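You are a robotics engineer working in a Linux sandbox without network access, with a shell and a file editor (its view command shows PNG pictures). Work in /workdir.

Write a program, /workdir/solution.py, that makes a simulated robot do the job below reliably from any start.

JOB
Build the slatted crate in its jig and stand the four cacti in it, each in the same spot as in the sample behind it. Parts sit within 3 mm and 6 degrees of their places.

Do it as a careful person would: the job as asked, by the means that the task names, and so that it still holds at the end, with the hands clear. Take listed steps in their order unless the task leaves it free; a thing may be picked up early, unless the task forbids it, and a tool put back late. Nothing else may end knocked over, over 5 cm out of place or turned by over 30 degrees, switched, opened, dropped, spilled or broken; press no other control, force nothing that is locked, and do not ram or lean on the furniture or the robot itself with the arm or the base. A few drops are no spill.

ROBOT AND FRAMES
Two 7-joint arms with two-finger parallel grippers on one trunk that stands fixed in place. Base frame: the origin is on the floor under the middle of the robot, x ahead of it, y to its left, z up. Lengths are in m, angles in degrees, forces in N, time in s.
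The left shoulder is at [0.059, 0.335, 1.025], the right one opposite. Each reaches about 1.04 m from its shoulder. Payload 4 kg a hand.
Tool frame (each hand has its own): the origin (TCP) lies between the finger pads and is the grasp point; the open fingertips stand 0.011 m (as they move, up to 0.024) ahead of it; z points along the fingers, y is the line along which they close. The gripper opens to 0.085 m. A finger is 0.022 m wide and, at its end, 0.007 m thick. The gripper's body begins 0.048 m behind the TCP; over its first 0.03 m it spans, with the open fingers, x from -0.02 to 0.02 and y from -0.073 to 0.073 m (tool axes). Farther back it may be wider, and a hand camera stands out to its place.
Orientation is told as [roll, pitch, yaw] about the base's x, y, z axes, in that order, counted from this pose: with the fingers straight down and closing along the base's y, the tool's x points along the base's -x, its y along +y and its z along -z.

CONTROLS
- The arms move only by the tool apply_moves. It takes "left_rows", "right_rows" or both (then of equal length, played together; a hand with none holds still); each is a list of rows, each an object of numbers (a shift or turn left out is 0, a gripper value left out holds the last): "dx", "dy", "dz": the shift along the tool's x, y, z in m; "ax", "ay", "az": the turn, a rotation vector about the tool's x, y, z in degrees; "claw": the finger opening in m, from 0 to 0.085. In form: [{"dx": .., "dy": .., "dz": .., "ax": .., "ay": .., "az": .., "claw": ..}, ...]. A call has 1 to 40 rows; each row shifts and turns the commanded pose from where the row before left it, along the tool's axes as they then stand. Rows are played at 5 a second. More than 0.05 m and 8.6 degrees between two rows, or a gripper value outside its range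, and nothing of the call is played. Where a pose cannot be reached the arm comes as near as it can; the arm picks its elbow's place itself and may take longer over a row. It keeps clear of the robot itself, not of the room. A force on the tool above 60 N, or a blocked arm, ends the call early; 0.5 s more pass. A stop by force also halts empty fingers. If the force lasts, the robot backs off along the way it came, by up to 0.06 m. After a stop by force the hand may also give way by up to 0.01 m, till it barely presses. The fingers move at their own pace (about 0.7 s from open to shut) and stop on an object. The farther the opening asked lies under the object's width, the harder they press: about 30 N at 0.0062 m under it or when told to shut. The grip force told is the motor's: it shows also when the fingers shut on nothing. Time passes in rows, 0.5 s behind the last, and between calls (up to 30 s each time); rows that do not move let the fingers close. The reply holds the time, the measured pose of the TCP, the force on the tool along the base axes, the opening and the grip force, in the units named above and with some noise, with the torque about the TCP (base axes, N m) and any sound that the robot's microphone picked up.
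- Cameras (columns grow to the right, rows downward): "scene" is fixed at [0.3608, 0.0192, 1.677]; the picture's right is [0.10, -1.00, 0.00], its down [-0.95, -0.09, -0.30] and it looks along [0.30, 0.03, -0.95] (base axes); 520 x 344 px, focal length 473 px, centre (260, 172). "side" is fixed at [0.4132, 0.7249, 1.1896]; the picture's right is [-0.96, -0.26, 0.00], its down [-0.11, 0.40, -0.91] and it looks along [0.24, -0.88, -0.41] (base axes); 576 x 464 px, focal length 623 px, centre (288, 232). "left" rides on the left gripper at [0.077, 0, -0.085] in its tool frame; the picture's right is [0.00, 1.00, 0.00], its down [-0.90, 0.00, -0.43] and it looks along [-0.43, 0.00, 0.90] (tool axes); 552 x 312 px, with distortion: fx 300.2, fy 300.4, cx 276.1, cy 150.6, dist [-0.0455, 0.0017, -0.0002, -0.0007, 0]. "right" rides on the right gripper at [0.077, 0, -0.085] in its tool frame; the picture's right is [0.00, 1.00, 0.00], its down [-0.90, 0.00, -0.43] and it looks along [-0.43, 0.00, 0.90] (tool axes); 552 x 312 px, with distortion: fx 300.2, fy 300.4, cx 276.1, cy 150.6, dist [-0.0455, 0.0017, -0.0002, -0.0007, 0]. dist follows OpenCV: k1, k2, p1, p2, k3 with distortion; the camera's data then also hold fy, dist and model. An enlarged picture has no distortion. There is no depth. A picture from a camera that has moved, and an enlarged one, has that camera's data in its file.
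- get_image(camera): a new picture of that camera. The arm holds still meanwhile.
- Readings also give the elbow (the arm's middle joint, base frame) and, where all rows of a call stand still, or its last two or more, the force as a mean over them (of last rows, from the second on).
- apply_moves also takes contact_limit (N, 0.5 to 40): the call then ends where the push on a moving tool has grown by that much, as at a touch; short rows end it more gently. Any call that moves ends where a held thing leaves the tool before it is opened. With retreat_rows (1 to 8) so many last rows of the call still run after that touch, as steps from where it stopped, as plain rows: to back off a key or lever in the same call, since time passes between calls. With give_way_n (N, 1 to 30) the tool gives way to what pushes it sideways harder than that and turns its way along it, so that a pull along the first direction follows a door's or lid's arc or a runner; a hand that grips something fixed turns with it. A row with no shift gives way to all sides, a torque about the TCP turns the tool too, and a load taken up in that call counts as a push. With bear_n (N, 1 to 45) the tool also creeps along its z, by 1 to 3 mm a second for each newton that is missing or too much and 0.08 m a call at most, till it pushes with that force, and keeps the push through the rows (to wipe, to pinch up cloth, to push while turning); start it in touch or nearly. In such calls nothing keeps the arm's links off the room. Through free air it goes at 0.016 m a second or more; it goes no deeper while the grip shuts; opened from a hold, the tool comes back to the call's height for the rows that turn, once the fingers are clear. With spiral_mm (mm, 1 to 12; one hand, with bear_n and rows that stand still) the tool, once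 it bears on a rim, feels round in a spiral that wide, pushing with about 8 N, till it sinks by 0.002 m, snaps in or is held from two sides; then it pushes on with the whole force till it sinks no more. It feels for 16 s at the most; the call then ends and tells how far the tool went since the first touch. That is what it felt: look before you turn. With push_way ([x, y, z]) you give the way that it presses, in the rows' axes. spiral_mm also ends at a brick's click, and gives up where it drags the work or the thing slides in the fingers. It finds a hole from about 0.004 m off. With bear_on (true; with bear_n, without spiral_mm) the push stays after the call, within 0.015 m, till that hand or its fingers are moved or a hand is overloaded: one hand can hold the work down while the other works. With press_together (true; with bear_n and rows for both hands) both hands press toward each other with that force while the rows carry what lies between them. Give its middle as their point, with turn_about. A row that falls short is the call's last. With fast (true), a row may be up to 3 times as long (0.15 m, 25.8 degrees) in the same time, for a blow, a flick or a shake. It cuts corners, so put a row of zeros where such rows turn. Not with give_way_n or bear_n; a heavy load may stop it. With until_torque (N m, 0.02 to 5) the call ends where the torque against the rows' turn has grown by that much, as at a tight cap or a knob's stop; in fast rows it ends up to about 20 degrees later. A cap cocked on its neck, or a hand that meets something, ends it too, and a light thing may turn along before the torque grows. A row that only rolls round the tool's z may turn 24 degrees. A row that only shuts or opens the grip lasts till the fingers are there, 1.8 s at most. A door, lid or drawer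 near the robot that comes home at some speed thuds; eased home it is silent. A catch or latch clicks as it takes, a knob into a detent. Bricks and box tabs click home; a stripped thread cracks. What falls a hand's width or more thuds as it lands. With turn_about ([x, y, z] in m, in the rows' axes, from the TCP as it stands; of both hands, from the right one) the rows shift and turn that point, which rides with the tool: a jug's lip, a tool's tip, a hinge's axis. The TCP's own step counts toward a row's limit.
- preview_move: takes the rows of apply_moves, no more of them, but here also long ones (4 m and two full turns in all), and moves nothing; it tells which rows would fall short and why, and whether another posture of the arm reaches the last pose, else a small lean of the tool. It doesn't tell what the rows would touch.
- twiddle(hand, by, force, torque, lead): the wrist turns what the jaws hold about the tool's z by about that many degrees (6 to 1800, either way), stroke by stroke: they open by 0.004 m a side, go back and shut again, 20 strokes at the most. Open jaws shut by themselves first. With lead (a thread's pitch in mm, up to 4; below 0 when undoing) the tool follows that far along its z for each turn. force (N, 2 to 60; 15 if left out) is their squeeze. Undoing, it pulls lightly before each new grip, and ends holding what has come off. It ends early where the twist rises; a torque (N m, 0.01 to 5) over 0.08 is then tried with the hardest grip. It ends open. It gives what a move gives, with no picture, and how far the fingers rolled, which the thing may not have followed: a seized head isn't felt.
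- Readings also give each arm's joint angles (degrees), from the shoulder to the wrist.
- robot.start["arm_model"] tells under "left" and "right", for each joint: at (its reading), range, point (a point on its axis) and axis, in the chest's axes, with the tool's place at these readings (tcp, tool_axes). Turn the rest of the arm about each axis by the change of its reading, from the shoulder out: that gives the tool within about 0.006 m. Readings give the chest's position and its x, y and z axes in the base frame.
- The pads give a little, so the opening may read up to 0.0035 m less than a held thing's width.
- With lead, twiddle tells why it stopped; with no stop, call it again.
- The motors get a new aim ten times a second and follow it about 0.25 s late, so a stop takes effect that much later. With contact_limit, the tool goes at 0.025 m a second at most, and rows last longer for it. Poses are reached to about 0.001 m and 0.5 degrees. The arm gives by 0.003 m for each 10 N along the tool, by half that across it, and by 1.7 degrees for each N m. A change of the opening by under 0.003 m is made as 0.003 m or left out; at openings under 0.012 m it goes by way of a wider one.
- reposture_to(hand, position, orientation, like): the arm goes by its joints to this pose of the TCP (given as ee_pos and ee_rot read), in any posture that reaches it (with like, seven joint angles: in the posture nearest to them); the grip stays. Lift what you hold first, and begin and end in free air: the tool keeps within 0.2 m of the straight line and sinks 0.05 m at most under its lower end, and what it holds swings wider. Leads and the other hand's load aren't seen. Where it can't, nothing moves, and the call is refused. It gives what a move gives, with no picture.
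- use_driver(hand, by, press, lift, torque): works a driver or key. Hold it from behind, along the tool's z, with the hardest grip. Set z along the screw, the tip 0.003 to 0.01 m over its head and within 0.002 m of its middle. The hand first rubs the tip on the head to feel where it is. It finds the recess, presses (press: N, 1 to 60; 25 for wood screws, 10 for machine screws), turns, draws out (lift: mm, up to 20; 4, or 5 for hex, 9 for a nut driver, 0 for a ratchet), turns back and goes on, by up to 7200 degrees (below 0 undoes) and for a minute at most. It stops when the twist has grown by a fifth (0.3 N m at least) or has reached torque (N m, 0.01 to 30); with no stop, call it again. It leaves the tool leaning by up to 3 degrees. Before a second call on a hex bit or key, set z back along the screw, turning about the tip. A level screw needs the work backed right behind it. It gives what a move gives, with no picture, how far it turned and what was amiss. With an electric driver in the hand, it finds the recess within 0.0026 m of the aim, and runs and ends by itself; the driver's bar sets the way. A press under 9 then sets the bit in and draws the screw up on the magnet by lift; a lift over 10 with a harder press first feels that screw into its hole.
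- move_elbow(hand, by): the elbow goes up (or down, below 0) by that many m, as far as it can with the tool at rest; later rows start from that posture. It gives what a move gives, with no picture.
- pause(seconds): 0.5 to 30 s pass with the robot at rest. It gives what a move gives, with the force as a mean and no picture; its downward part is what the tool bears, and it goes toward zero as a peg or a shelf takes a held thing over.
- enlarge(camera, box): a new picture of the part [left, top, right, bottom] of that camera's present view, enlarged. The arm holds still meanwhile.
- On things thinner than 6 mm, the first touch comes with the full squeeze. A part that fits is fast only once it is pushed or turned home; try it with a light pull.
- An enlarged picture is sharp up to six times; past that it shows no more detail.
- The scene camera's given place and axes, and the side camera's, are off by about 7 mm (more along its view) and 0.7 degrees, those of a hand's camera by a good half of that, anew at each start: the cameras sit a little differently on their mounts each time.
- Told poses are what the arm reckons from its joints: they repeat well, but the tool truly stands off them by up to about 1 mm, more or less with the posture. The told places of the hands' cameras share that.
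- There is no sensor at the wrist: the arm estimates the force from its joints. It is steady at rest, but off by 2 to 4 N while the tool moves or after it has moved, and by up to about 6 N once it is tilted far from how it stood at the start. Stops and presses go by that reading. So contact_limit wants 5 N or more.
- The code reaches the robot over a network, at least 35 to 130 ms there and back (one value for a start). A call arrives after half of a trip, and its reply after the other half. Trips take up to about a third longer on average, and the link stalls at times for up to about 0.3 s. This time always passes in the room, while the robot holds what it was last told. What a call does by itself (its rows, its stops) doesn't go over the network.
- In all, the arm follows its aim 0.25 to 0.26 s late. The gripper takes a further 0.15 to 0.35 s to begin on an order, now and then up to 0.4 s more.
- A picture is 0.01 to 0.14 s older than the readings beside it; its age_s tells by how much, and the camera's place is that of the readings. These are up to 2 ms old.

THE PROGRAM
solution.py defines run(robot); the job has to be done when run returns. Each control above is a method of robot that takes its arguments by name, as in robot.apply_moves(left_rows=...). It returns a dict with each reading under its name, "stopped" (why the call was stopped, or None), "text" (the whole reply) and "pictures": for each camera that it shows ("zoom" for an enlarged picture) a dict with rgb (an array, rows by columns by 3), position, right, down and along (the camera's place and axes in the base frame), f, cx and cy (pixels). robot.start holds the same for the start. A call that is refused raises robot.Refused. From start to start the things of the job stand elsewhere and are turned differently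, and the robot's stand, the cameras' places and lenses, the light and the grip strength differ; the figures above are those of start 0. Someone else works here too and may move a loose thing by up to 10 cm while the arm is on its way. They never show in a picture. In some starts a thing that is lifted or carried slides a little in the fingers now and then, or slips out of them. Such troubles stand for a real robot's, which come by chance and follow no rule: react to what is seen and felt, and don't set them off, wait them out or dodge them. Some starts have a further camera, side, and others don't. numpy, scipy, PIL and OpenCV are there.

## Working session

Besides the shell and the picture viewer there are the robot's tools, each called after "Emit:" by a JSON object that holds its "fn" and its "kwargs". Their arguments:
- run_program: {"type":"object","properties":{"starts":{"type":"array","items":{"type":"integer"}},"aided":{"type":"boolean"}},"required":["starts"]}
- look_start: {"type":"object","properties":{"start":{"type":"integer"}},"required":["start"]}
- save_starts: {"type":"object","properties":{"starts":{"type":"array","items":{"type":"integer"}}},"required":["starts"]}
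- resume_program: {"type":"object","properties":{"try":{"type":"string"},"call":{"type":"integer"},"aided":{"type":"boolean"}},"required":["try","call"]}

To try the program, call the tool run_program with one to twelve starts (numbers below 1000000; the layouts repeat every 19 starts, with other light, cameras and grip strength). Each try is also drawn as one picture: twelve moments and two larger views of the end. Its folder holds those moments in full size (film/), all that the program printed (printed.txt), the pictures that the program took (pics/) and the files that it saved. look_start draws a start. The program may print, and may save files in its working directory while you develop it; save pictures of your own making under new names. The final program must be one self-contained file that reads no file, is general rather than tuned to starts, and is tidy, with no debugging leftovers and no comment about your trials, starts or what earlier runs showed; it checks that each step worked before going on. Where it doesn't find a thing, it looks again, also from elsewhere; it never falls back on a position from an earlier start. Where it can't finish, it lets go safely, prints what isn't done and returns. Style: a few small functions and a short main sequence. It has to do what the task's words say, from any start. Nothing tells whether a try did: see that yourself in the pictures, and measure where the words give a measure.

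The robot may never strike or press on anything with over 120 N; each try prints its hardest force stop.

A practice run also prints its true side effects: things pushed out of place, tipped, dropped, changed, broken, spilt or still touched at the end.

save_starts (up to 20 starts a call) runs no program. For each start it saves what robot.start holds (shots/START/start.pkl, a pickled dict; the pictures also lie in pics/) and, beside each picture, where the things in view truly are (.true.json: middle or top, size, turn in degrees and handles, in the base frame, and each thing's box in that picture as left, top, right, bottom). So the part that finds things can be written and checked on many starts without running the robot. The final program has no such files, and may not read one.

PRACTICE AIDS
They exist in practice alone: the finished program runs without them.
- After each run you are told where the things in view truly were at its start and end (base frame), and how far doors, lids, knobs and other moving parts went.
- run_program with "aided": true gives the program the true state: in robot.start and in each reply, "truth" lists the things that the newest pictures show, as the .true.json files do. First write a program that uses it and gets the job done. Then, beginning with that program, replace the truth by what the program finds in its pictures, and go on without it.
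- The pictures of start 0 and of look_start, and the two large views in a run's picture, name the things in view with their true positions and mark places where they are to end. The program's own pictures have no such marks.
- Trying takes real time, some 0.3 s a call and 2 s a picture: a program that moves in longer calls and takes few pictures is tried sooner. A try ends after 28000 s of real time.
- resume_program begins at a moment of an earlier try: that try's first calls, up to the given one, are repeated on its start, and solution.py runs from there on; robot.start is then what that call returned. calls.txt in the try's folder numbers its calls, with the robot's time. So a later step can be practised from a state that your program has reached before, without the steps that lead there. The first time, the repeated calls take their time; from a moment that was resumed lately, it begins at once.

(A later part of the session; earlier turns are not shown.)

```bash
cd /workdir && ls && wc -l src/* && cat src/a_base.py
```

```text
__pycache__
dev.py
dv.py
e1.py
e2.py
e3.py
e4.py
e5.py
e6.py
e7.py
e8.py
ed.py
final.py
fitdev.py
g1.py
lg.sh
lg2.py
m1.py
m2.py
m3.py
m4.py
m5.py
mk.sh
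mkt.sh
mont.py
pics
runs
rv.py
shots
show.py
sm.py
solution.py
src
src_020
src_024
src_028
src_033
st.py
start0
t1.py
t10.py
t11.py
t2.py
t20.py
t21.py
t22.py
t23.py
t24.py
t25.py
t26.py
t27.py
t28.py
t29.py
t3.py
t30.py
t31.py
t32.py
t33.py
t34.py
t35.py
t36.py
t37.py
t38.py
t39.py
t4.py
t40.py
t41.py
t42.py
t43.py
t44.py
t45.py
t46.py
t47.py
t48.py
t48b.py
t49.py
t5.py
t50.py
t51.py
t52.py
t53.py
t6.py
t7.py
t8.py
t9.py
tests
tr.py
truth.py
util.py
v
zoomidx.py
  436 src/a_base.py
  114 src/b_vision.py
  202 src/c_parts.py
  145 src/d_survey.py
  535 src/e_job.py
    7 src/t_reach.py
   31 src/t_survey.py
  137 src/z_debug.py
 1607 total
"""Build the slatted crate in its jig, then stand the four cacti in it as in the sample.

Lengths are in mm, angles in degrees, and poses are 4x4 matrices in the base frame.
A hand's pose has its origin at the shut fingertips, z toward the wrist, y along the
line on which the fingers close, and the hand camera on its -x side.
"""
import contextlib
import copy
import itertools
import warnings
from collections import namedtuple

import cv2
import numpy as np
from numpy.linalg import inv, norm
from scipy.ndimage import map_coordinates
from scipy.optimize import least_squares
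from scipy.spatial.transform import Rotation

warnings.filterwarnings("ignore", "Gimbal lock")


class Stuck(Exception):
    """A step cannot be carried on."""


class Lost(Stuck):
    """A part is not seen where it was last known to be."""

    def __init__(self, part, why):
        super().__init__(why)
        self.part = part


# ---------------------------------------------------------------- geometry

def frames(values):
    """Poses from rows of x, y, z, roll, pitch, yaw."""
    values = np.asarray(values, float)
    poses = np.tile(np.eye(4), values.shape[:-1] + (1, 1))
    poses[..., :3, :3] = Rotation.from_euler("xyz", values[..., 3:], degrees=True).as_matrix()
    poses[..., :3, 3] = values[..., :3]
    return poses


def frame(x=0, y=0, z=0, roll=0, pitch=0, yaw=0):
    return frames([x, y, z, roll, pitch, yaw])


def angles(pose):
    return Rotation.from_matrix(pose[:3, :3]).as_euler("xyz", degrees=True)


def values_of(pose):
    return np.r_[pose[:3, 3], angles(pose)]


def carry(pose, points):
    """Points given in a frame (or in each of a stack of frames), in the frame's parent."""
    return np.asarray(points, float) @ np.swapaxes(pose[..., :3, :3], -1, -2) + pose[..., None, :3, 3]


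def raised(pose, by):
    return frame(z=by) @ pose


def mismatch(pose, goal):
    """Distance and angle between two poses."""
    turn = Rotation.from_matrix(pose[:3, :3].T @ goal[:3, :3]).magnitude()
    return norm(pose[:3, 3] - goal[:3, 3]), np.degrees(turn)


def pieces_of(a, b, step):
    """Short pieces (pairs of points) spread along a line."""
    count = max(1, int(norm(b - a) / step))
    middles = a + np.outer((np.arange(count) + 1) / (count + 1), b - a)
    return np.stack([middles, middles + 0.1 * (b - a) / norm(b - a)], axis=1)


def edges(corners, z, closed=True, step=2.0):
    """Pieces along the rim of a level face; the bright face lies to their left."""
    corners = np.c_[np.array(corners, float), np.full(len(corners), z)]
    sides = zip(corners if closed else corners[:-1], np.roll(corners, -1, axis=0))
    return np.concatenate([pieces_of(a, b, step) for a, b in sides])


def square(x, y, half_x, half_y):
    return [(x + i * half_x, y + j * half_y) for i, j in ((-1, -1), (1, -1), (1, 1), (-1, 1))]


def circle(x, y, radius, count=20):
    return [(x + radius * np.cos(a), y + radius * np.sin(a)) for a in np.arange(count) * 2 * np.pi / count]


def moved(pose, pieces):
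    return carry(pose, pieces.reshape(-1, 3)).reshape(pieces.shape)


def lattice(*axes):
    return np.stack(np.meshgrid(*axes, indexing="ij"), axis=-1).reshape(-1, len(axes)).astype(float)


def ring(half_x, half_y, z):
    shares = np.linspace(-1, 1, 5)
    return np.r_[lattice(half_x * shares, [-half_y, half_y], [z]), lattice([-half_x, half_x], half_y * shares, [z])]


def axis(*heights):
    return lattice([0], [0], heights)


def block(low, high, step, radius=0.0):
    """Spheres (x, y, z, radius) that fill a box."""
    return lattice(*[np.linspace(a, b, int(np.ceil((b - a) / step)) + 1) for a, b in zip(low, high)], [radius])


def shifted(pose, spheres):
    return np.c_[carry(pose, spheres[:, :3]), spheres[:, 3]]


# ---------------------------------------------------------------- the kit

TABLE, OVER_ALL, SILL_EDGE = 730.0, 865.0, 920.0
QUARTERS = [(1, 1), (1, -1), (-1, 1), (-1, -1)]

# The crate's frame lies in the middle of its floor, level with the tops of the two battens.
HOLES = [frame(17.5 * i, 23 * j, -9) for i, j in QUARTERS]
SIDE_SEATS = [frame(-50.6, 0, 59, yaw=90), frame(50.6, 0, 59, yaw=-90)]
SLAT_SEATS = [frame(0, y, 9.5 + 19 * level) for level in range(3) for y in (-58, 58)]
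SOCKET_EDGES = np.concatenate([edges(square(41.5 * i, 58 * j, 3.7, 3.7)[::-1], 0, step=1.2) for i, j in QUARTERS])
HOLE_EDGES = np.concatenate([edges(circle(*hole[:2, 3], 11.4)[::-1], -3.1) for hole in HOLES])
FLOOR_EDGES = np.concatenate([SOCKET_EDGES, HOLE_EDGES])

# A side's frame lies over the middle of its top slat, level with the post tops; y points outward.
POST_EDGES = np.concatenate(
    [edges(line, 0, False, 1.0) for x in (-58, 58) for line in (
        [(x - 6, -2), (x - 6, -14.5), (x - 3, -14.5)], [(x + 3, -14.5), (x + 6, -14.5), (x + 6, -2)],
        [(x - 2, -9.9), (x + 2, -9.9)])])
SIDE_EDGES = np.concatenate([POST_EDGES, edges([(-50, -1.5), (50, -1.5)], -4, False, 2.5),
                             edges([(66, -1.5), (66, 1.5), (-66, 1.5), (-66, -1.5)], -4, False, 2.5)])
WALL_EDGES = np.concatenate([moved(seat, SIDE_EDGES) for seat in SIDE_SEATS])

# An end slat's frame lies in its middle, with x along it.
HALF_SLAT = np.concatenate([edges([(-32, -1.5), (32, -1.5)], 8, False, 1.5),
                            edges([(33, -1.3), (38.3, -1.3)], 9.5, False, 1.2),
                            edges([(-38.3, -1.3), (-33, -1.3)], 9.5, False, 1.2),
                            edges([(39.9, -1.2), (39.9, 1.2)], 8, False, 0.3)])
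SLAT_EDGES = np.concatenate([HALF_SLAT, moved(frame(yaw=180), HALF_SLAT)])
SLAT_RIM = np.concatenate([moved(frame(roll=90) @ frame(yaw=yaw), edges(line, 0, False, step)) for yaw in (0, 180)
                           for line, step in (([(-32, -8), (32, -8)], 1.5), ([(39.9, -7.5), (39.9, 7.5)], 0.5),
                                              ([(33.5, -9.5), (38, -9.5)], 1), ([(-38, -9.5), (-33.5, -9.5)], 1))])

TOP_EDGES = np.concatenate([WALL_EDGES] + [moved(seat, SLAT_EDGES) for seat in SLAT_SEATS[-2:]])

# Where the parts stand in their racks, whose frames lie on the table under their middles.
SIDE_SLOTS = [frame(x, 0, 73, yaw=-90) for x in (-17.5, 30.5)]
SLAT_SLOTS = [frame(x, y, 14.5) for y in (-36, 0, 36) for x in (-57, 57)]

# The parts as boxes (low corner, high corner).
SIDE_BOXES = ([((-66, -1.5, low), (66, 1.5, high)) for low, high in ((-20, -4), (-39, -23), (-58, -42), (-68, -60.5))]
              + [((x - 6, -14.5, -59), (x + 6, -1.5, 0)) for x in (-58, 58)]
              + [((x - 3, -12, -67), (x + 3, -6, -59)) for x in (-58, 58)])
SLAT_BOXES = [((-39.9, -1.5, -8), (39.9, 1.5, 8))] + [((x - 3, -1.5, -9.5), (x + 3, 1.5, 9.5)) for x in (-36, 36)]

# The tops of the jig with the floor in it, and of the racks.
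JIG_BULK = np.r_[block((-68, -85, -12), (68, 85, -12), 10), block((-52, -68, 0), (52, 68, 0), 10)]
SIDE_RACK_BULK = np.concatenate([block((-49, -78, 5), (49, 78, 5), 10)] + [
    block((x - 8, y - 9, 14), (x + 8, y + 9, 14), 9) for x in (-26.5, 21.5) for y in (-58, 58)])
SLAT_RACK_BULK = np.concatenate([block((-109, -57, 5), (109, 57, 5), 10)] + [
    shifted(slot, block((-35, -6.5, -2), (35, 6.5, -2), 14)) for slot in SLAT_SLOTS])


# ---------------------------------------------------------------- hands and cameras

TIP, WRIST, UPPER_ARM, FOREARM, REACH = 24.0, 333.5, 421.0, 314.5, 732.0
TOOL_AXES = np.diag([-1.0, 1.0, -1.0])
SQUEEZE, AJAR = 8, 6
ARM_PLAY = np.array([0.6, 0.6, 0.6, 0.2, 0.2, 0.2])


def tuck(opening):
    """How far the fingertips draw back as they open."""
    return 57 - np.sqrt(57 ** 2 - (opening / 2 - 6) ** 2)


def hand_boxes(opening):
    """The hand's bulk as boxes (low corner, high corner); the first ten are its fingers and palm."""
    gap = opening / 2
    half = [((-11, gap, tuck(opening)), (11, gap + 12, 36)), ((-14, gap, 36), (14, gap + 22, 42)),
            ((-14, gap, 42), (14, gap + 36, 57)), ((-19, 0, 57), (19, gap + 48, 72)),
            ((-19, 0, 72), (19, 68, 115))]
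    other = [((x0, -y1, z0), (x1, -y0, z1)) for (x0, y0, z0), (x1, y1, z1) in half]
    rest = [((-46, -46, 115), (46, 46, 380)), ((30, -17, 102), (56, 17, 142)),
            ((-101, -20, 102), (-40, 20, 140)), ((-85, -47, 148), (0, 47, 195))]
    return np.array(half + other + rest, float)


def hand_bulk(opening, step):
    return np.concatenate([block(low, high, step) for low, high in hand_boxes(opening)])


def ramp(value, low, high):
    return np.clip((value - low) / (high - low), 0, 1)


class View:
    """One undistorted picture, with its camera's pose, its colour maps and what the hands hide."""

    def __init__(self, picture, mount, hands):
        self.told = np.eye(4)
        axes = np.column_stack([picture[key] for key in ("right", "down", "along")])
        self.told[:3, :3] = Rotation.from_matrix(axes).as_matrix()
        self.told[:3, 3] = 1000 * np.asarray(picture["position"])
        self.pose = self.told @ mount
        self.f, self.centre = picture["f"], np.array([picture["cx"], picture["cy"]]) - 0.5
        self.rgb = np.asarray(picture["rgb"], np.float32)
        self.white = self.rgb.min(axis=2)
        self.shades = np.log(cv2.GaussianBlur(self.rgb, (0, 0), 0.8) + 6)
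        red, green, blue = np.moveaxis(self.shades, 2, 0)
        plant = ramp(green - np.maximum(red, blue), 0.11, 0.23)
        self.colours = {
            "green": plant,
            "red": ramp(red - green, 0.05, 0.35),
            "yellow": ramp(np.minimum(red, green) - blue, 0.30, 0.50) * (1 - plant),
            "pink": ramp(np.minimum(red - 0.1, blue + 0.1) - green, 0.08, 0.20),
            "blue": ramp(blue - red, 0.15, 0.55),
            "grey": (1 - ramp(abs(blue - red), 0.15, 0.32)) * (1 - plant),
            "board": ramp(red - blue, 0.18, 0.36),
            "table": ramp(blue - red, 0.05, 0.20),
            "white": ramp(self.white, 110, 180) * (1 - ramp(blue - red, 0.10, 0.25)),
        }
        self.colours["pale"] = self.colours["grey"] * ramp(self.white, 45, 85)
        self.free = np.ones(self.white.shape, np.uint8)
        for pose, opening in hands:
            for low, high in hand_boxes(opening)[:10]:
                corners = carry(pose, lattice(*zip(low - 1.5, high + 1.5)))
                if carry(inv(self.pose), corners)[:, 2].min() > 5:
                    blot(self.free, self.pixels(corners))

    def pixels(self, points):
        local = (points - self.pose[:3, 3]) @ self.pose[:3, :3]
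        return self.centre + self.f * local[..., :2] / np.maximum(local[..., 2:], 1.0)

    def rays(self, pixels):
        return np.c_[(pixels - self.centre) / self.f, np.ones(len(pixels))] @ self.pose[:3, :3].T

    def scale(self, point):
        """Pixels for each mm at that point."""
        return self.f / max(carry(inv(self.pose), [point])[0, 2], 20.0)

    def with_fingers(self):
        """The same view, with nothing counted as hidden."""
        view = copy.copy(self)
        view.free = np.ones_like(self.free)
        return view

    def sees(self, points):
        return read(self.free, self.pixels(points), order=0) > 0

    def clear_of(self, bodies, points):
        """Which points lie, in the picture, outside the outlines of some bodies made of spheres."""
        free = np.ones_like(self.free)
        for spheres in bodies:
            corners = spheres[:, None, :3] + (spheres[:, None, 3:] + 1) * np.r_[np.eye(3), -np.eye(3)]
            blot(free, self.pixels(corners.reshape(-1, 3)))
        return read(free, self.pixels(points), order=0) > 0


def blot(image, pixels):
    cv2.fillConvexPoly(image, cv2.convexHull(pixels.round().astype(np.int32)), 0)


def read(image, pixels, order=1):
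    return map_coordinates(image, [pixels[..., 1], pixels[..., 0]], order=order)


class Hand:
    """One arm with its gripper and its camera."""

    def __init__(self, robot, name):
        self.robot, self.name, self.reading = robot, name, robot.start
        self.side = 1 if name == "left" else -1
        self.other = self.load = None
        self.aim = self.pose
        self.shoulder = 1000 * (np.array(robot.start["chest position"]) + robot.start["arm_model"][name]["point"][1])
        self.mount = np.eye(4)
        self.lens = View(robot.start["pictures"][name], self.mount, [])
        self.camera = inv(self.pose) @ self.lens.told

    @property
    def pose(self):
        position = 1000 * np.array(self.reading[self.name + "_ee_pos"])
        return frame(*position, *self.reading[self.name + "_ee_rot"]) @ frame(z=-TIP)

    @property
    def opening(self):
        return 1000 * self.reading[self.name + "_gripper_width"]

    def holds(self, grip):
        """Whether something of about the grip's width keeps the fingers from the opening that they shut to."""
        return max(grip.width - SQUEEZE, 0) + 1.4 < self.opening < grip.width + 5

    def turn_of(self, pose):
        """Roll, pitch and yaw, the yaw counted the way round that this wrist can turn."""
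        roll, pitch, yaw = angles(pose)
        return np.array([roll, pitch, self.side * ((self.side * yaw + 25) % 360 - 25)])

    def stretch(self, pose):
        return norm(carry(pose, [(0, 0, WRIST)])[0] - self.shoulder)

    def strain(self, pose):
        """A cost for taking a pose with the elbow up; infinite beyond the joints' ranges."""
        arm = carry(pose, [(0, 0, WRIST)])[0] - self.shoulder
        span, bearing = norm(arm), np.arctan2(arm[1], arm[0])
        if span > REACH:
            return np.inf
        slope = np.arcsin(arm[2] / span) - np.arccos((span ** 2 + FOREARM ** 2 - UPPER_ARM ** 2) / (2 * span * FOREARM))
        ahead, _, up = -pose[:3, 2] @ frame(pitch=-np.degrees(slope), yaw=np.degrees(bearing))[:3, :3]
        twist = self.side * (self.turn_of(pose)[2] - np.degrees(bearing))
        if up > -0.35 or ahead < -0.33 or not 15 < twist < 335:
            return np.inf
        return max(span - 680, 0) ** 2 / 700

    def reaching(self, pose, pivot):
        """The pose, leant about a point toward the shoulder as far as it takes to reach it."""
        hinge = np.cross(pose[:3, 2], self.shoulder - pivot)
        lean = np.eye(4)
        lean[:3, :3] = Rotation.from_rotvec(hinge / norm(hinge), degrees=True).as_matrix()
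        for _ in range(40):
            if self.stretch(pose) > REACH - 4:
                pose = frame(*pivot) @ lean @ frame(*-pivot) @ pose
        return pose

    def play(self, rows, **limits):
        for first in range(0, len(rows), 40):
            self.reading = self.robot.apply_moves(**{self.name + "_rows": rows[first:first + 40]}, **limits)
            if self.reading["stopped"] or "out of reach" in self.reading["text"]:
                return False
        return True

    def move(self, goal, step=30.0, opening=None, **limits):
        """Go to a pose, with the wrist on a straight course; False if that was cut short."""
        here = self.aim
        turns = np.array([self.turn_of(here), self.turn_of(goal)])
        wrists = np.array([carry(pose, [(0, 0, WRIST)])[0] for pose in (here, goal)])
        length = max(norm(wrists[1] - wrists[0]), mismatch(here, goal)[0])
        count = int(max(length / step, np.abs(turns[1] - turns[0]).sum() / 7.5)) + 1
        rows, last = [], here @ frame(z=TIP)
        for share in np.arange(1, count + 1) / count:
            blend = np.array([1 - share, share])
            pose = frame(*(blend @ wrists), *(blend @ turns)) @ frame(z=-WRIST)
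            pose[2, 3] = blend @ [here[2, 3], goal[2, 3]]
            tool = pose @ frame(z=TIP)
            change = inv(last) @ tool
            shift = TOOL_AXES @ change[:3, 3] / 1000
            turn = TOOL_AXES @ Rotation.from_matrix(change[:3, :3]).as_rotvec(degrees=True)
            rows.append(dict(zip(("dx", "dy", "dz", "ax", "ay", "az"), map(float, [*shift, *turn]))))
            last = tool
        if opening is not None:
            rows[0]["claw"] = opening / 1000
        free = self.play(rows + [{"dx": 0.0}], **limits)
        # Rows start from the pose last aimed at. The arm's own play is only partly chased, a push not at all.
        gap = values_of(inv(goal) @ self.pose)
        self.aim = goal if free and limits else goal @ frames(gap - 0.7 * np.clip(gap, -ARM_PLAY, ARM_PLAY))
        if self.load and not self.holds(self.load.grip):
            self.load = None
            raise Stuck("it slipped out of the fingers")
        return free

    def feel(self, goal, step, force):
        """Move until a touch of that force, and leave no push behind; False if there was such a touch."""
        free = self.move(goal, step, contact_limit=force)
        if free and self.pose[2, 3] - goal[2, 3] > 1.8:
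            self.move(self.pose)
        return free

    def grip(self, opening):
        self.load = None
        self.play([{"claw": opening / 1000}, {"dx": 0.0}])

    def aiming(self, target, distance, yaw, pitch):
        """The pose from which the camera has the target in the middle of its picture."""
        pose = frame(*target, pitch=pitch, yaw=yaw) @ frame(*-carry(self.camera, [(0, 0, distance)])[0])
        return self.reaching(pose, np.array(target))

    def over(self, pose, by):
        """The pose drawn back along the fingers' faces: upward, or from under the window sill along the fingers."""
        up = (0, 0, 1) - pose[2, 1] * pose[:3, 1] if pose[0, 3] < SILL_EDGE - 20 else pose[:3, 2]
        pose = frame(*by * up / norm(up)) @ pose
        return self.reaching(pose, pose[:3, 3])

    def hanging(self, pose):
        """The pose with the fingers straight down under the same wrist, and at the same height."""
        tip = np.array([*carry(pose, [(0, 0, WRIST)])[0, :2], pose[2, 3]])
        return self.reaching(frame(*tip, yaw=angles(pose)[2]), tip)

    def aloft(self, pose, height):
        """The pose lifted to a height for travelling, and drawn back from under the window sill."""
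        tip = np.array([min(pose[0, 3], SILL_EDGE - 75), pose[1, 3], max(pose[2, 3], height)])
        return self.reaching(frame(*(tip - pose[:3, 3])) @ pose, tip)

    def travel(self, goal, height=OVER_ALL + 20, opening=None):
        """Go up, across and down to a pose."""
        if mismatch(self.pose, goal)[0] < 25 and mismatch(self.pose, goal)[1] < 20:
            return self.move(goal, 8, opening)
        return (self.move(self.aloft(self.pose, height), 15) and self.move(self.aloft(goal, height), 30, opening)
                and self.move(goal, 15))

    def rest(self):
        """Go aside, with the arm in its usual posture."""
        place = frame(450, 360 * self.side, 1020, yaw=20 * self.side)
        if mismatch(self.pose, place)[0] > 5:
            self.move(self.aloft(self.pose, OVER_ALL + 20), 15)
            self.move(place)
        joints = self.reading[self.name + "_joint angles"]
        if mismatch(self.pose, place)[0] > 5 or abs(joints[4]) > 70 or joints[5] < 30:
            self.reading = self.robot.reposture_to(
                hand=self.name, position=list((place @ frame(z=TIP))[:3, 3] / 1000), orientation=list(angles(place)),
                like=self.robot.start[self.name + "_joint angles"])
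            self.aim = self.pose

    def look(self, points=None, margin=12.0):
        """A picture, enlarged to the given points with that margin round them."""
        self.reading = self.robot.pause(seconds=0.5)
        size = np.array(self.lens.white.shape[::-1], float)
        middle, span = size / 2, size
        if points is not None:
            self.lens.pose = self.pose @ self.camera @ self.mount
            pixels = np.clip(self.lens.pixels(points), 0, size)
            low, high = pixels.min(axis=0), pixels.max(axis=0)
            extent = high - low + 2 * margin * self.lens.scale(points.mean(axis=0))
            span = size * np.clip((extent / size).max(), 0.2, 1)
            middle = np.clip((low + high) / 2, span / 2, size - span / 2)
        box = [int(round(v)) for v in (*(middle - span / 2), *(middle + span / 2))]
        picture = self.robot.enlarge(camera=self.name, box=box)["pictures"]["zoom"]
        return View(picture, self.mount, [(hand.pose, hand.opening) for hand in (self, self.other)])
```

```bash
cd /workdir && cat src/b_vision.py
```

```text
# ---------------------------------------------------------------- fitting models to pictures
# A model is a function of a view and a pose. It gives pairs of an image and of edge pieces
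# (in the thing's own frame) at which that image falls by about 1 toward the outside.

def fall(image, pixels, gap):
    return read(image, pixels - gap) - read(image, pixels + gap)


def wooden(pieces):
    return lambda view, pose: [(view.white / 45, pieces)]


def fingertips(opening):
    """The long edges of the dark fingertips, as their own hand's camera sees them."""
    inner, outer = opening / 2 - 0.3, opening / 2 + 6.5
    lines = [(4, 16, inner), (7, 4, outer), (16, 4, -inner), (4, 7, -outer)]
    pieces = np.concatenate([moved(frame(pitch=-90), edges([(a, y), (b, y)], 11, False, 0.25)) for a, b, y in lines])
    return lambda view, pose: [(-view.shades.max(axis=2), pieces)]


def silhouette(boxes):
    """The outline of a wooden thing made of boxes, in any pose."""
    boxes = np.array(boxes, float)
    lines = [line for low, high in boxes for line in itertools.permutations(lattice(*zip(low, high)), 2)]
    pieces = np.concatenate([pieces_of(a, b, 2.5) for a, b in lines if (a != b).sum() == 1])

    def model(view, pose):
        eye = carry(inv(pose), [view.pose[:3, 3]])[0]
        outward = np.cross(pieces[:, 0] - eye, pieces[:, 1] - pieces[:, 0])
        sight = pieces[:, 0] + 0.3 * outward / norm(outward, axis=1, keepdims=True) - eye
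        spans = (boxes[:, :, None] - eye) / sight
        covered = (spans.min(axis=1).max(axis=2) < spans.max(axis=1).min(axis=2)).any(axis=0)
        return [(1.3 * view.colours["pale"], pieces[~covered])]
    return model


def traced(views, model, pose):
    """The model's edges that each view can see: view, image, points, and 1 mm outward in pixels."""
    for view in views:
        for image, pieces in model(view, pose):
            pieces = pieces[view.sees(carry(pose, pieces[:, 0]))]
            if len(pieces):
                along = np.diff(view.pixels(moved(pose, pieces)), axis=1)[:, 0]
                outward = along[:, ::-1] * [-1, 1] / norm(along, axis=1, keepdims=True)
                yield view, image, pieces[:, 0], outward * view.scale(pose[:3, 3])


def agreement(traces, poses):
    """For each pose, the share of the model's edges that the pictures bear out."""
    total, count = np.zeros(len(poses)), 1
    for view, image, points, outward in traces:
        pixels = view.pixels(carry(poses, points))
        gap = outward * max(1.3, 1.3 / norm(outward[0]))
        total += np.clip(fall(image, pixels, gap), -0.3, 1).sum(axis=1)
        count += len(points)
    return total / count


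def matched(traces, pose, span):
    """The steepest fall of the image within a span across each edge piece."""
    matches = []
    for view, image, points, outward in traces:
        scale = norm(outward[0])
        offsets = np.linspace(-1, 1, 25) * max(span, 1.5 / scale)
        pixels = view.pixels(carry(pose, points))
        line = pixels[:, None] + offsets[:, None] * outward[:, None]
        falls = fall(image, line, outward[:, None] * max(0.35, 1 / scale))
        peak = falls.max(axis=1)
        crest = np.clip(falls - 0.8 * peak[:, None], 0, None) + 1e-9
        found = pixels + outward * (crest @ offsets / crest.sum(axis=1))[:, None]
        weight = ramp(peak, 0.1, 0.5) * (falls[:, [0, -1]].max(axis=1) < 0.9 * peak) * min(1.0, scale / 2)
        matches.append((view, points, found, outward * weight[:, None] / scale ** 2))
    return matches


def adjusted(matches, place, spread, start, tolerance):
    """The values, each within about its spread, for which place(values, view) fits the matches."""
    def misfit(shares):
        gaps = [((view.pixels(carry(place(shares * spread, view), points)) - found) * across).sum(axis=1)
                for view, points, found, across in matches]
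        gaps = np.concatenate(gaps + [[]]) / tolerance
        return np.r_[np.sign(gaps) * np.sqrt(np.log1p(gaps ** 2)), 4 * shares]
    return least_squares(misfit, start / spread, max_nfev=25).x * spread


def locate(views, model, guess, spread, pivot=None):
    """The pose near the guess that fits best, and its agreement.

    The spread bounds the shifts and turns, which are taken in the pivot's frame."""
    pivot = guess if pivot is None else pivot
    spread, local = np.maximum(spread, 0.01), inv(pivot) @ guess

    def place(values, view=None):
        return pivot @ frames(values) @ local

    traces = list(traced(views, model, guess))
    if not traces:
        return guess, 0.0
    points = carry(local, np.concatenate([trace[2] for trace in traces]))
    levers = [norm(np.delete(points, axis, axis=1), axis=1).mean() for axis in range(3)]
    grain = max(1.0, 1.2 / max(norm(trace[3][0]) for trace in traces))
    steps = grain * np.r_[1, 1, 1, np.degrees(1 / np.array(levers))]
    grid = lattice(*[step * np.arange(-count, count + 1) for step, count in zip(steps, spread // steps)])
    grid = grid[np.argsort(norm(grid / spread, axis=1) * np.random.default_rng(0).random(len(grid)))[:25000]]
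    few = [(view, image, points[::len(points) // 90 + 1], outward[::len(points) // 90 + 1])
           for view, image, points, outward in traces]
    scores = np.concatenate([agreement(few, place(some)) for some in np.array_split(grid, len(grid) // 500 + 1)])
    values = grid[np.argmax(scores - 0.02 * norm(grid / spread, axis=1))]
    for span in (1.6, 1.0, 0.7):
        traces = list(traced(views, model, place(values)))
        values = adjusted(matched(traces, place(values), span), place, spread, values, 0.3 * span * grain)
    return place(values), agreement(traces, place(values[None]))[0]
```

```bash
cd /workdir && cat src/c_parts.py
```

```text
# ---------------------------------------------------------------- the cacti

def beads(*lines):
    """Spheres (x, y, z, radius) strung along lines whose corners are given the same way."""
    return np.concatenate([np.linspace(a, b, int(norm(np.subtract(a, b)) / 2) + 2)[:-1]
                           for line in lines for a, b in zip(line, line[1:])] + [[line[-1] for line in lines]])


def stem(x, y, top, radius):
    return [(x, y, 28, radius), (x, y, top - radius, radius)]


def branch(x, fork, top):
    return [(x / 2, 0, fork, 3.4), (x, 0, fork, 3.4), (x, 0, top - 3.4, 3.4)]


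# A cactus's frame lies under the middle of its pot. Each kind has its green stems, its flower, the
# colours of pot and flower, and the width, heights and directions at which the plant can be held.
Kind = namedtuple("Kind", "stems flower pot bloom width heights turns")
ALL_ROUND = range(0, 360, 15)
KINDS = {
    "barrel": Kind(beads([(0, 0, 33, 12), (0, 0, 40.5, 13.2), (0, 0, 45.5, 12.8)]), [(0, 0, 58, 4)],
                   "red", "pink", 25, (41, 46), ALL_ROUND),
    "cluster": Kind(beads(stem(1.1, 5.2, 78, 4.9), stem(-4, -2.5, 68.5, 5.4), stem(5.8, -2.8, 54, 4.4)),
                    [(-4, -2.5, 70, 3.4)], "grey", "white", 19, (50, 55), range(-3, 357, 60)),
    "column": Kind(beads(stem(0, 0, 80, 7.5)), [(0, 0, 82, 3.8)], "yellow", "yellow", 14.5, (58, 65), ALL_ROUND),
    "saguaro": Kind(beads(stem(0, 0, 92.3, 6.2), branch(12, 55, 81), branch(-12, 64.5, 84)), [],
                    "blue", None, 12.5, (66, 74), (-9, 0, 9, 171, 180, 189)),
}
POT = np.concatenate([np.c_[circle(0, 0, radius), [z] * 20] for radius, z in ((9.4, 0), (13.5, 17), (13.5, 25.5))])


def hidden(points, eye, spheres):
    """Which points have a sphere on their line of sight, in front of them or behind."""
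    sight = (points - eye) / norm(points - eye, axis=1, keepdims=True)
    centres = spheres[:, :3] - eye
    return ((centres ** 2).sum(axis=1) - (sight @ centres.T) ** 2 < (spheres[:, 3] - 0.03) ** 2).any(axis=1)


def crown(kind):
    """The pattern of a cactus's top."""
    x, y, z, radius = kind.stems[kind.stems[:, 2].argmax()]
    pattern = [("green", 1, (x, y, z + radius) - axis(10, 16, 22))]
    if kind.flower:
        return pattern + [(kind.bloom, 1, kind.flower[0][:3] + 1.5 * lattice([-1, 1], [-1, 1], [0]))]
    return pattern + [("green", 0.5, axis(z, z + 3))]


def cactus_model(kind, lit=False):
    """The outlines of the green stems and of the pot; a grey pot that is lit stands out by its brightness too."""
    stems, plant = kind.stems, np.array([*kind.stems, *kind.flower])

    def model(view, pose):
        eye = carry(inv(pose), [view.pose[:3, 3]])[0]
        distance = norm(stems[:, :3] - eye, axis=1, keepdims=True)
        sight, sine = (stems[:, :3] - eye) / distance, stems[:, 3:] / distance
        across = np.cross(sight, (0, 0, 1))
        across /= norm(across, axis=1, keepdims=True)
        normals = np.array([c * across + s * np.cross(sight, across) for c, s in circle(0, 0, 1, 40)])
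        points = (stems[:, :3] + stems[:, 3:] * (normals * np.sqrt(1 - sine ** 2) - sight * sine)).reshape(-1, 3)
        green = np.stack([points, points + 0.1 * np.cross(normals, sight).reshape(-1, 3)], axis=1)
        pot = view.pixels(carry(pose, POT)).astype(np.float32)
        hull = POT[cv2.convexHull(pot, clockwise=True, returnPoints=False)[:, 0]]
        sides = zip(hull, np.roll(hull, -1, axis=0))
        rim = np.concatenate([pieces_of(a, b, 2.0) for a, b in sides])
        glaze = 1.3 * view.colours[kind.pot] + (view.white / 30 if lit and kind.pot == "grey" else 0)
        return [(1.3 * view.colours["green"], green[~hidden(points, eye, plant) & (points[:, 2] > 27)]),
                (glaze, rim[~hidden(rim[:, 0], eye, plant)])]
    return model


# ---------------------------------------------------------------- the parts

def slat_outline(view, pose):
    """A slat before any background: its top if seen edge-on, else the rim of what looks like its face."""
    eye = carry(inv(pose), [view.pose[:3, 3]])[0]
    if abs(eye[1]) < 20:
        return wooden(SLAT_EDGES)(view, pose)
    face, halves = int(np.sign(eye[1])), []
    rim = SLAT_RIM[:, ::-face] + [0, 1.4 * face, 0]
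    for half in (-1, 1):
        probes = view.pixels(carry(pose, lattice(half * np.arange(16, 34, 2), [1.5 * face], np.arange(-7, 3))))
        shade = [np.median(read(view.shades[..., channel], probes)) for channel in range(3)]
        halves.append((-1.5 * ramp(norm(view.shades - shade, axis=2), 0.08, 0.45), rim[half * rim[:, 0, 0] > 0]))
    return halves


# A grip is the hand's pose in the part's frame, the openings to hold, take and let go, a cost,
# and whether it is one for a fallen part, where the fingertips may land on what the part lies on.
Grip = namedtuple("Grip", "pose width wide loose cost fallen", defaults=[False])


def grip_at(height, depth, yaw, pitch, width, cost=0.0):
    """A grip on the part's z axis at that height, with the fingertips so deep beyond it."""
    pose = frame(z=height, yaw=yaw, pitch=pitch) @ frame(z=-depth)
    return Grip(pose, width, width + 11, max(width + 6, 13), cost + abs(pitch - 6) / 15)


class Part:
    """A thing to be moved, with its pose as last seen and its seat in the crate's frame.

    slack, wobble and settle bound how far it may be off on the table, in the hand and (about its foot) in
    its seat. rise is the lift that frees it. Over its seat, entry is the height at which it is lined up,
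    clear the one from which it is tried, pokes times between two looks, and leeway the one to let go at.
    Once fallen, it is known by its look and shape, and can be taken by its spans: each a point, the axis
    that is to run between the fingers, and a width."""
    turns, foot, middle, pokes, leeway, tolerance, flat = (0,), frame(), frame(), 1, 3, (3, 3, 3), True

    def __init__(self, name, pose, seat):
        self.name, self.pose, self.seat, self.done = name, pose, seat, False
        self.grip = self.held = None
        self.slot = pose

    def spheres(self):
        return shifted(self.pose, self.bulk)

    @property
    def tilt(self):
        return np.degrees(np.arccos(np.clip(self.pose[2, 2], -1, 1)))

    @property
    def clear(self):
        return self.entry

    def lowest(self, pose):
        return (shifted(pose, self.bulk) @ [0, 0, 1, -1]).min()

    def resting(self, pose):
        """The pose, lifted as far as it reaches into the table."""
        return raised(pose, max(TABLE - self.lowest(pose), 0))

    def fallen_grips(self):
        """Grips from above by which it can be picked up as it lies, and then handed over."""
        for point, along, width in self.spans:
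            sag = self.flat * width / 2 * abs(self.pose[2, 2 - along])
            heading = np.degrees(np.arctan2(self.pose[1, along], self.pose[0, along]))
            for yaw, roll, pitch in lattice([heading, heading + 180], [0, -9, 9, -18, 18], [0, -12, 12, -24, 24]):
                pose = frame(*carry(self.pose, [point])[0] - (0, 0, sag), roll, pitch, yaw) @ frame(z=-6 - tuck(width))
                wide = min(width + 11, 85)
                yield Grip(inv(self.pose) @ pose, width, wide, wide, abs(roll) / 4 + abs(pitch) / 8, True)

    def squared(self, held):
        """Its pose in the hand as the jaws leave it: free only to slide and turn in the plane between them."""
        return frames(values_of(held @ self.grip.pose) * [1, 0, 1, 0, 1, 0]) @ inv(self.grip.pose)

    def apart(self, pose, other):
        """The farthest that any point of the part goes from one pose to the other."""
        return norm(carry(pose, self.bulk[:, :3]) - carry(other, self.bulk[:, :3]), axis=1).max()


class Side(Part):
    model = outline = staticmethod(wooden(SIDE_EDGES))
    shape = staticmethod(silhouette(SIDE_BOXES))
    look = [("pale", 1, lattice([-62, -30, 0, 30, 62], [0], [-52, -31, -8])),
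            ("pale", 1, lattice([-58, 58], [-12], [-3, -30, -56])),
            ("pale", -2, np.r_[lattice([-74, 74], [-6], [-5, -30, -60]), lattice([-36, 0, 36], [0], [1, -73])])]
    spans = [((x, 0, -36), 0, 64) for x in (-34, 34)] + [((x, -8, -36), 2, 12) for x in (-58, 58)]
    bulk = np.concatenate([block((-64, 0, -66), (64, 0, -6), 12, 2)]
                          + [block((x, -8, -60), (x, -8, -6), 9, 6.5) for x in (-58, 58)])
    grips = [grip_at(-12, 10, yaw, pitch, 3) for yaw in (0, 180) for pitch in range(-30, 31, 5)]
    slack, wobble, settle = (10, 12, 0.9, 0.5, 0.5, 4), (6, 0.4, 9, 0, 6, 0), (1.5, 0.8, 6, 7, 4, 0.8)
    rise, entry, clear, pokes, foot, middle = 40, 28, 13, 6, frame(0, -9, -59), frame(z=-31)


class Slat(Part):
    model, outline = staticmethod(wooden(SLAT_EDGES)), staticmethod(slat_outline)
    shape = staticmethod(silhouette(SLAT_BOXES))
    look = [("pale", 1, lattice([-36, -18, 0, 18, 36], [0], [-6, 0, 6])),
            ("pale", -1, np.r_[lattice([-45, 45], [0], [-5, 0, 5]), lattice([-26, -9, 9, 26], [0], [-12, 12])])]
    spans = [((-31, 0, 0), 0, 19), ((31, 0, 0), 0, 19), ((0, 0, 0), 2, 80)]
    bulk = block((-38, 0, -7.5), (38, 0, 6.5), 10, 1.5)
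    grips = [grip_at(25, 26.5 / np.cos(np.radians(pitch)) - 11 * abs(np.tan(np.radians(pitch))), yaw, pitch, 3)
             for yaw in (0, 180) for pitch in range(-18, 19, 3)]
    slack, wobble, settle = (10, 12, 0.9, 0.5, 0.5, 4), (6, 0.4, 8, 0, 6, 0), (2, 3, 10, 0.5, 16, 6)
    turns, rise, leeway = (0, 180), 30, 6

    @property
    def entry(self):
        return 75 - self.seat[2, 3]


class Cactus(Part):
    slack, wobble, settle = (10, 10, 0.9, 0.5, 0.5, 25), (5, 2.5, 9, 1.5, 6, 20), (4, 4, 7, 10, 10, 20)
    turns, entry, leeway = range(0, 360, 30), 76, 4.5
    middle, tolerance, flat = frame(z=42), (3.5, 3.5, 5), False

    def __init__(self, name, seat):
        super().__init__(name + " cactus", None, seat)
        self.kind = kind = KINDS[name]
        self.model, self.outline = cactus_model(kind), cactus_model(kind, lit=True)
        self.shape, self.spans = self.model, [((0, 0, 17), 2, 27), ((0, 0, 38), 2, kind.width)]
        self.bulk = np.array([*kind.stems[::2], *kind.flower, (0, 0, 10, 10.5), (0, 0, 20, 14)])
        top = (self.bulk[:, 2] + self.bulk[:, 3]).max()
        self.rise = top - kind.heights[0] + 24
        self.look = [("green", 2, kind.stems[kind.stems[:, 2] > 32][::2, :3]),
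                     ("green", -1, axis(6, 14, top + 6)), (kind.pot, 1, np.r_[axis(4, 12), ring(6, 6, 18)[::2]]),
                     *crown(kind)]
        self.grips = [grip_at(height, 12, yaw, pitch, kind.width, 0.5 * shallow) for yaw in kind.turns
                      for shallow, height in enumerate(kind.heights) for pitch in range(-40, 41, 8)]
        self.grips += [grip_at(22, 8, yaw, pitch, 27, 2) for yaw in ALL_ROUND for pitch in (-48, 48)]
```

```bash
cd /workdir && cat src/d_survey.py
```

```text
# ---------------------------------------------------------------- surveying the table

# A pattern lists a colour, its weight, and the points over a thing's foot that show it.
JIG_LOOK = [("board", 1, ring(61, 78, 6)), ("white", 1, ring(42, 56, 16)), ("table", 0.5, ring(76, 96, 0))]
SLAT_RACK_LOOK = [("board", 1, ring(105, 52, 5)), ("table", 1, ring(118, 65, 0)),
                  ("board", 0.5, lattice([-80, -40, 0, 40, 80], [-18, 18], [5]))]
SIDE_RACK_LOOK = [("board", 1, ring(46, 73, 5)[:15]), ("table", 1, ring(58, 86, 0)[:15]),
                  ("table", -1, ring(25, 60, 60)), ("board", -1, ring(20, 50, 55)), ("green", -1, ring(25, 60, 65)),
                  ("white", 0.5, lattice([-25, 23], [-58, 58], [73]))]
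SAMPLE_LOOK = [("green", 1, lattice([-17.5, 17.5], [-23, 23], [46, 54, 62])), ("green", -1, ring(50, 58, 50)),
               ("table", -1, ring(50, 58, 50)), ("white", 0.5, lattice([-42, 42], [-58, 58], [59]))]
PLANT_LOOK = [("green", 1, axis(36, 43, 50)), ("green", -1, ring(24, 24, 40))]
BARE_LOOK = [("table", 1, np.r_[ring(26, 26, 0), ring(12, 12, 0)])]


def evidence(views, pattern, places):
    """How well the views show a pattern at each of some places, which are spots or poses."""
    total = 0
    for colour, weight, points in pattern:
        shown, seen = 0, 0.2
        for view in views:
            pixels = view.pixels(places[:, None] + points if places.ndim == 2 else carry(places, points))
            free = read(view.free, pixels, order=0)
            shown, seen = shown + free * read(view.colours[colour], pixels), seen + free
        total = total + weight * (shown / seen).mean(axis=1)
    return total / sum(max(weight, 0) for _, weight, _ in pattern)


def table_spots(step):
    return lattice(np.arange(480, 980, step), np.arange(-480, 420, step), [TABLE])


def find_fixture(views, pattern, taken):
    """Where a jig or rack stands on the table, away from the poses taken, and how clear that is."""
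    spots = table_spots(8)
    for pose in taken:
        spots = spots[norm(spots - pose[:3, 3], axis=1) > 120]
    spots = spots[evidence(views, pattern, spots).argmax()] + lattice(*[np.arange(-8, 9, 2)] * 2, [0])
    scores = evidence(views, pattern, spots)
    return frame(*spots[scores.argmax()]), scores.max()


def find_sample(views, crate):
    """Roughly where the sample stands behind the jig."""
    spots = crate[:3, 3] + lattice(np.arange(100, 320, 3), np.arange(-200, 200, 3), [22])
    best = (-np.inf, None)
    for yaw in range(-42, 43, 6):
        pattern = [(colour, weight, carry(frame(yaw=yaw), points)) for colour, weight, points in SAMPLE_LOOK]
        scores = evidence(views, pattern, spots)
        if scores.max() > best[0]:
            best = (scores.max(), frame(*spots[scores.argmax()], yaw=yaw))
    return best[1]


def best_order(scores):
    """The kinds, hole by hole, that suit a table of scores best, and their lead over the next best order."""
    totals = {order: sum(row[kind] for row, kind in zip(scores, order)) for order in itertools.permutations(KINDS)}
    first, second = sorted(totals, key=totals.get, reverse=True)[:2]
    return first, totals[first] - totals[second]


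def likely_spots(views, spots, count):
    """The spots at which something slim and green stands, the clearest first."""
    scores, found = evidence(views, PLANT_LOOK, spots), []
    while len(found) < count and scores.max() > 0.3:
        found.append(spots[scores.argmax()])
        scores[norm(spots - found[-1], axis=1) < 25] = 0
    return found


def fit_cactus(views, kind, spot, within):
    """The best pose of this kind of cactus standing near a spot, and its agreement."""
    yaws, model = [0] if kind.turns is ALL_ROUND else range(0, 360, 45), cactus_model(kind)
    fits = [locate(views, model, frame(*spot, yaw=yaw), [within, within, 0, 0, 0, 24]) for yaw in yaws]
    pose, score = max(fits, key=lambda fit: fit[1])
    colours = [(colour, weight, carry(pose, points) - pose[:3, 3]) for colour, weight, points in crown(kind)]
    colours.append((kind.pot, 1, lattice([-11], [-5, 0, 5], [10, 19])))
    return pose, (score + evidence(views, colours, pose[None, :3, 3])[0]) / 2


def likely_poses(views, part, spots, count, earlier=()):
    """The poses, lying or leaning near the spots, that look most like a part and did not in some earlier views."""
    def likeness(middles):
        poses = middles.reshape(-1, 4, 4) @ inv(part.middle)
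        before = evidence(earlier, part.look, poses).clip(0) if earlier else 0
        return (evidence(views, part.look, poses) - 0.8 * before).reshape(middles.shape[:-2])

    chance = np.random.default_rng(0)
    spots = spots[evidence(views, [(part.look[0][0], 1, axis(0))], spots) > 0.75]
    if not len(spots):
        return []
    rolls = chance.choice([-90, 90, 90, -90, -65, 65, -35, 35] if part.flat else [75, 90], 30000)
    poses = frames(np.c_[chance.choice(spots, len(rolls)), rolls, 0 * rolls, chance.uniform(0, 360, len(rolls))])
    poses = poses @ frames(lattice(*[[0]] * 5, chance.choice(part.turns, len(rolls))))
    poses = poses[np.argsort(-likeness(poses))[:count]]
    for size in np.geomspace(5, 0.8, 16):
        tried = poses[:, None] @ frames(np.r_[[[0] * 6], chance.normal(0, size, (59, 6))] * [1, 1, 1, 2, 2, 2])
        scores = likeness(tried)
        poses = tried[np.arange(len(poses)), scores.argmax(axis=1)]
    scores = scores.max(axis=1)
    return poses[np.argsort(-scores)[:(scores > 0.3).sum()]] @ inv(part.middle)


def fit_fallen(views, part, spot):
    """The best pose of a part that lies or leans near a spot, and its agreement with each view by itself."""
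    best, tried = (None, 0.0), []
    for pose in likely_poses(views, part, spot + lattice(*[np.arange(-24, 25, 3)] * 2, np.arange(-9, 10, 3)), 40):
        if len(tried) < 8 and all(part.apart(pose, other) > 8 for other in tried):
            tried.append(pose)
            pose, _ = locate(views, part.shape, pose, (3, 3, 3, 7, 4, 4 if part.flat else 25), pose @ part.middle)
            fits = [locate([view], part.shape, pose, (5, 5, 0, 0, 0, 2), frame(*spot)) for view in views]
            best = max(best, (pose, np.mean([score for _, score in fits])), key=lambda fit: fit[1])
    return best


def calibrate(hand, crate):
    """Learn how the hand's camera sits on its mount, from the crate's floor and the fingers; gives the floor's pose."""
    floor, matches, tips = wooden(FLOOR_EDGES), [], {}
    hand.other.rest()
    for yaw, pitch, distance in ((0, -12, 290), (90, 10, 260), (270, 0, 270), (180, 25, 250)):
        hand.move(hand.aiming(crate[:3, 3], distance, yaw * hand.side, pitch), opening=AJAR)
        view = hand.look(carry(crate, FLOOR_EDGES[:, 0]), 20)
        tips[view.with_fingers()] = hand.pose
        pose, _ = locate([view], floor, crate, [22, 22, 0, 0, 0, 6])
        pose, score = locate([view], floor, pose, [4, 4, 14, 1, 1, 1])
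        if score > 0.5:
            matches += matched(traced([view], floor, pose), pose, 0.7)
    if len(matches) < 3:
        raise Stuck("the crate's floor cannot be made out")

    def place(values, view):
        return view.pose @ inv(view.told @ frames(values[:6])) @ tips.get(view, crate @ frames(values[6:]))

    values, spread = np.zeros(12), np.array([12, 12, 25, 2, 2, 2, 30, 30, 0.3, 0.1, 0.1, 10])
    for tolerance in (10, 2):
        values = adjusted(matches, place, spread, values, tolerance)
    for view in tips:
        pose, _ = locate([view], fingertips(hand.opening), place(values, view), [0, 3, 0, 0, 0, 0])
        matches += matched(traced([view], fingertips(hand.opening), pose), pose, 0.7)
    for tolerance in (2, 0.4):
        values = adjusted(matches, place, spread, values, tolerance)
    hand.mount = frames(values[:6])
    return crate @ frames(values[6:])
```

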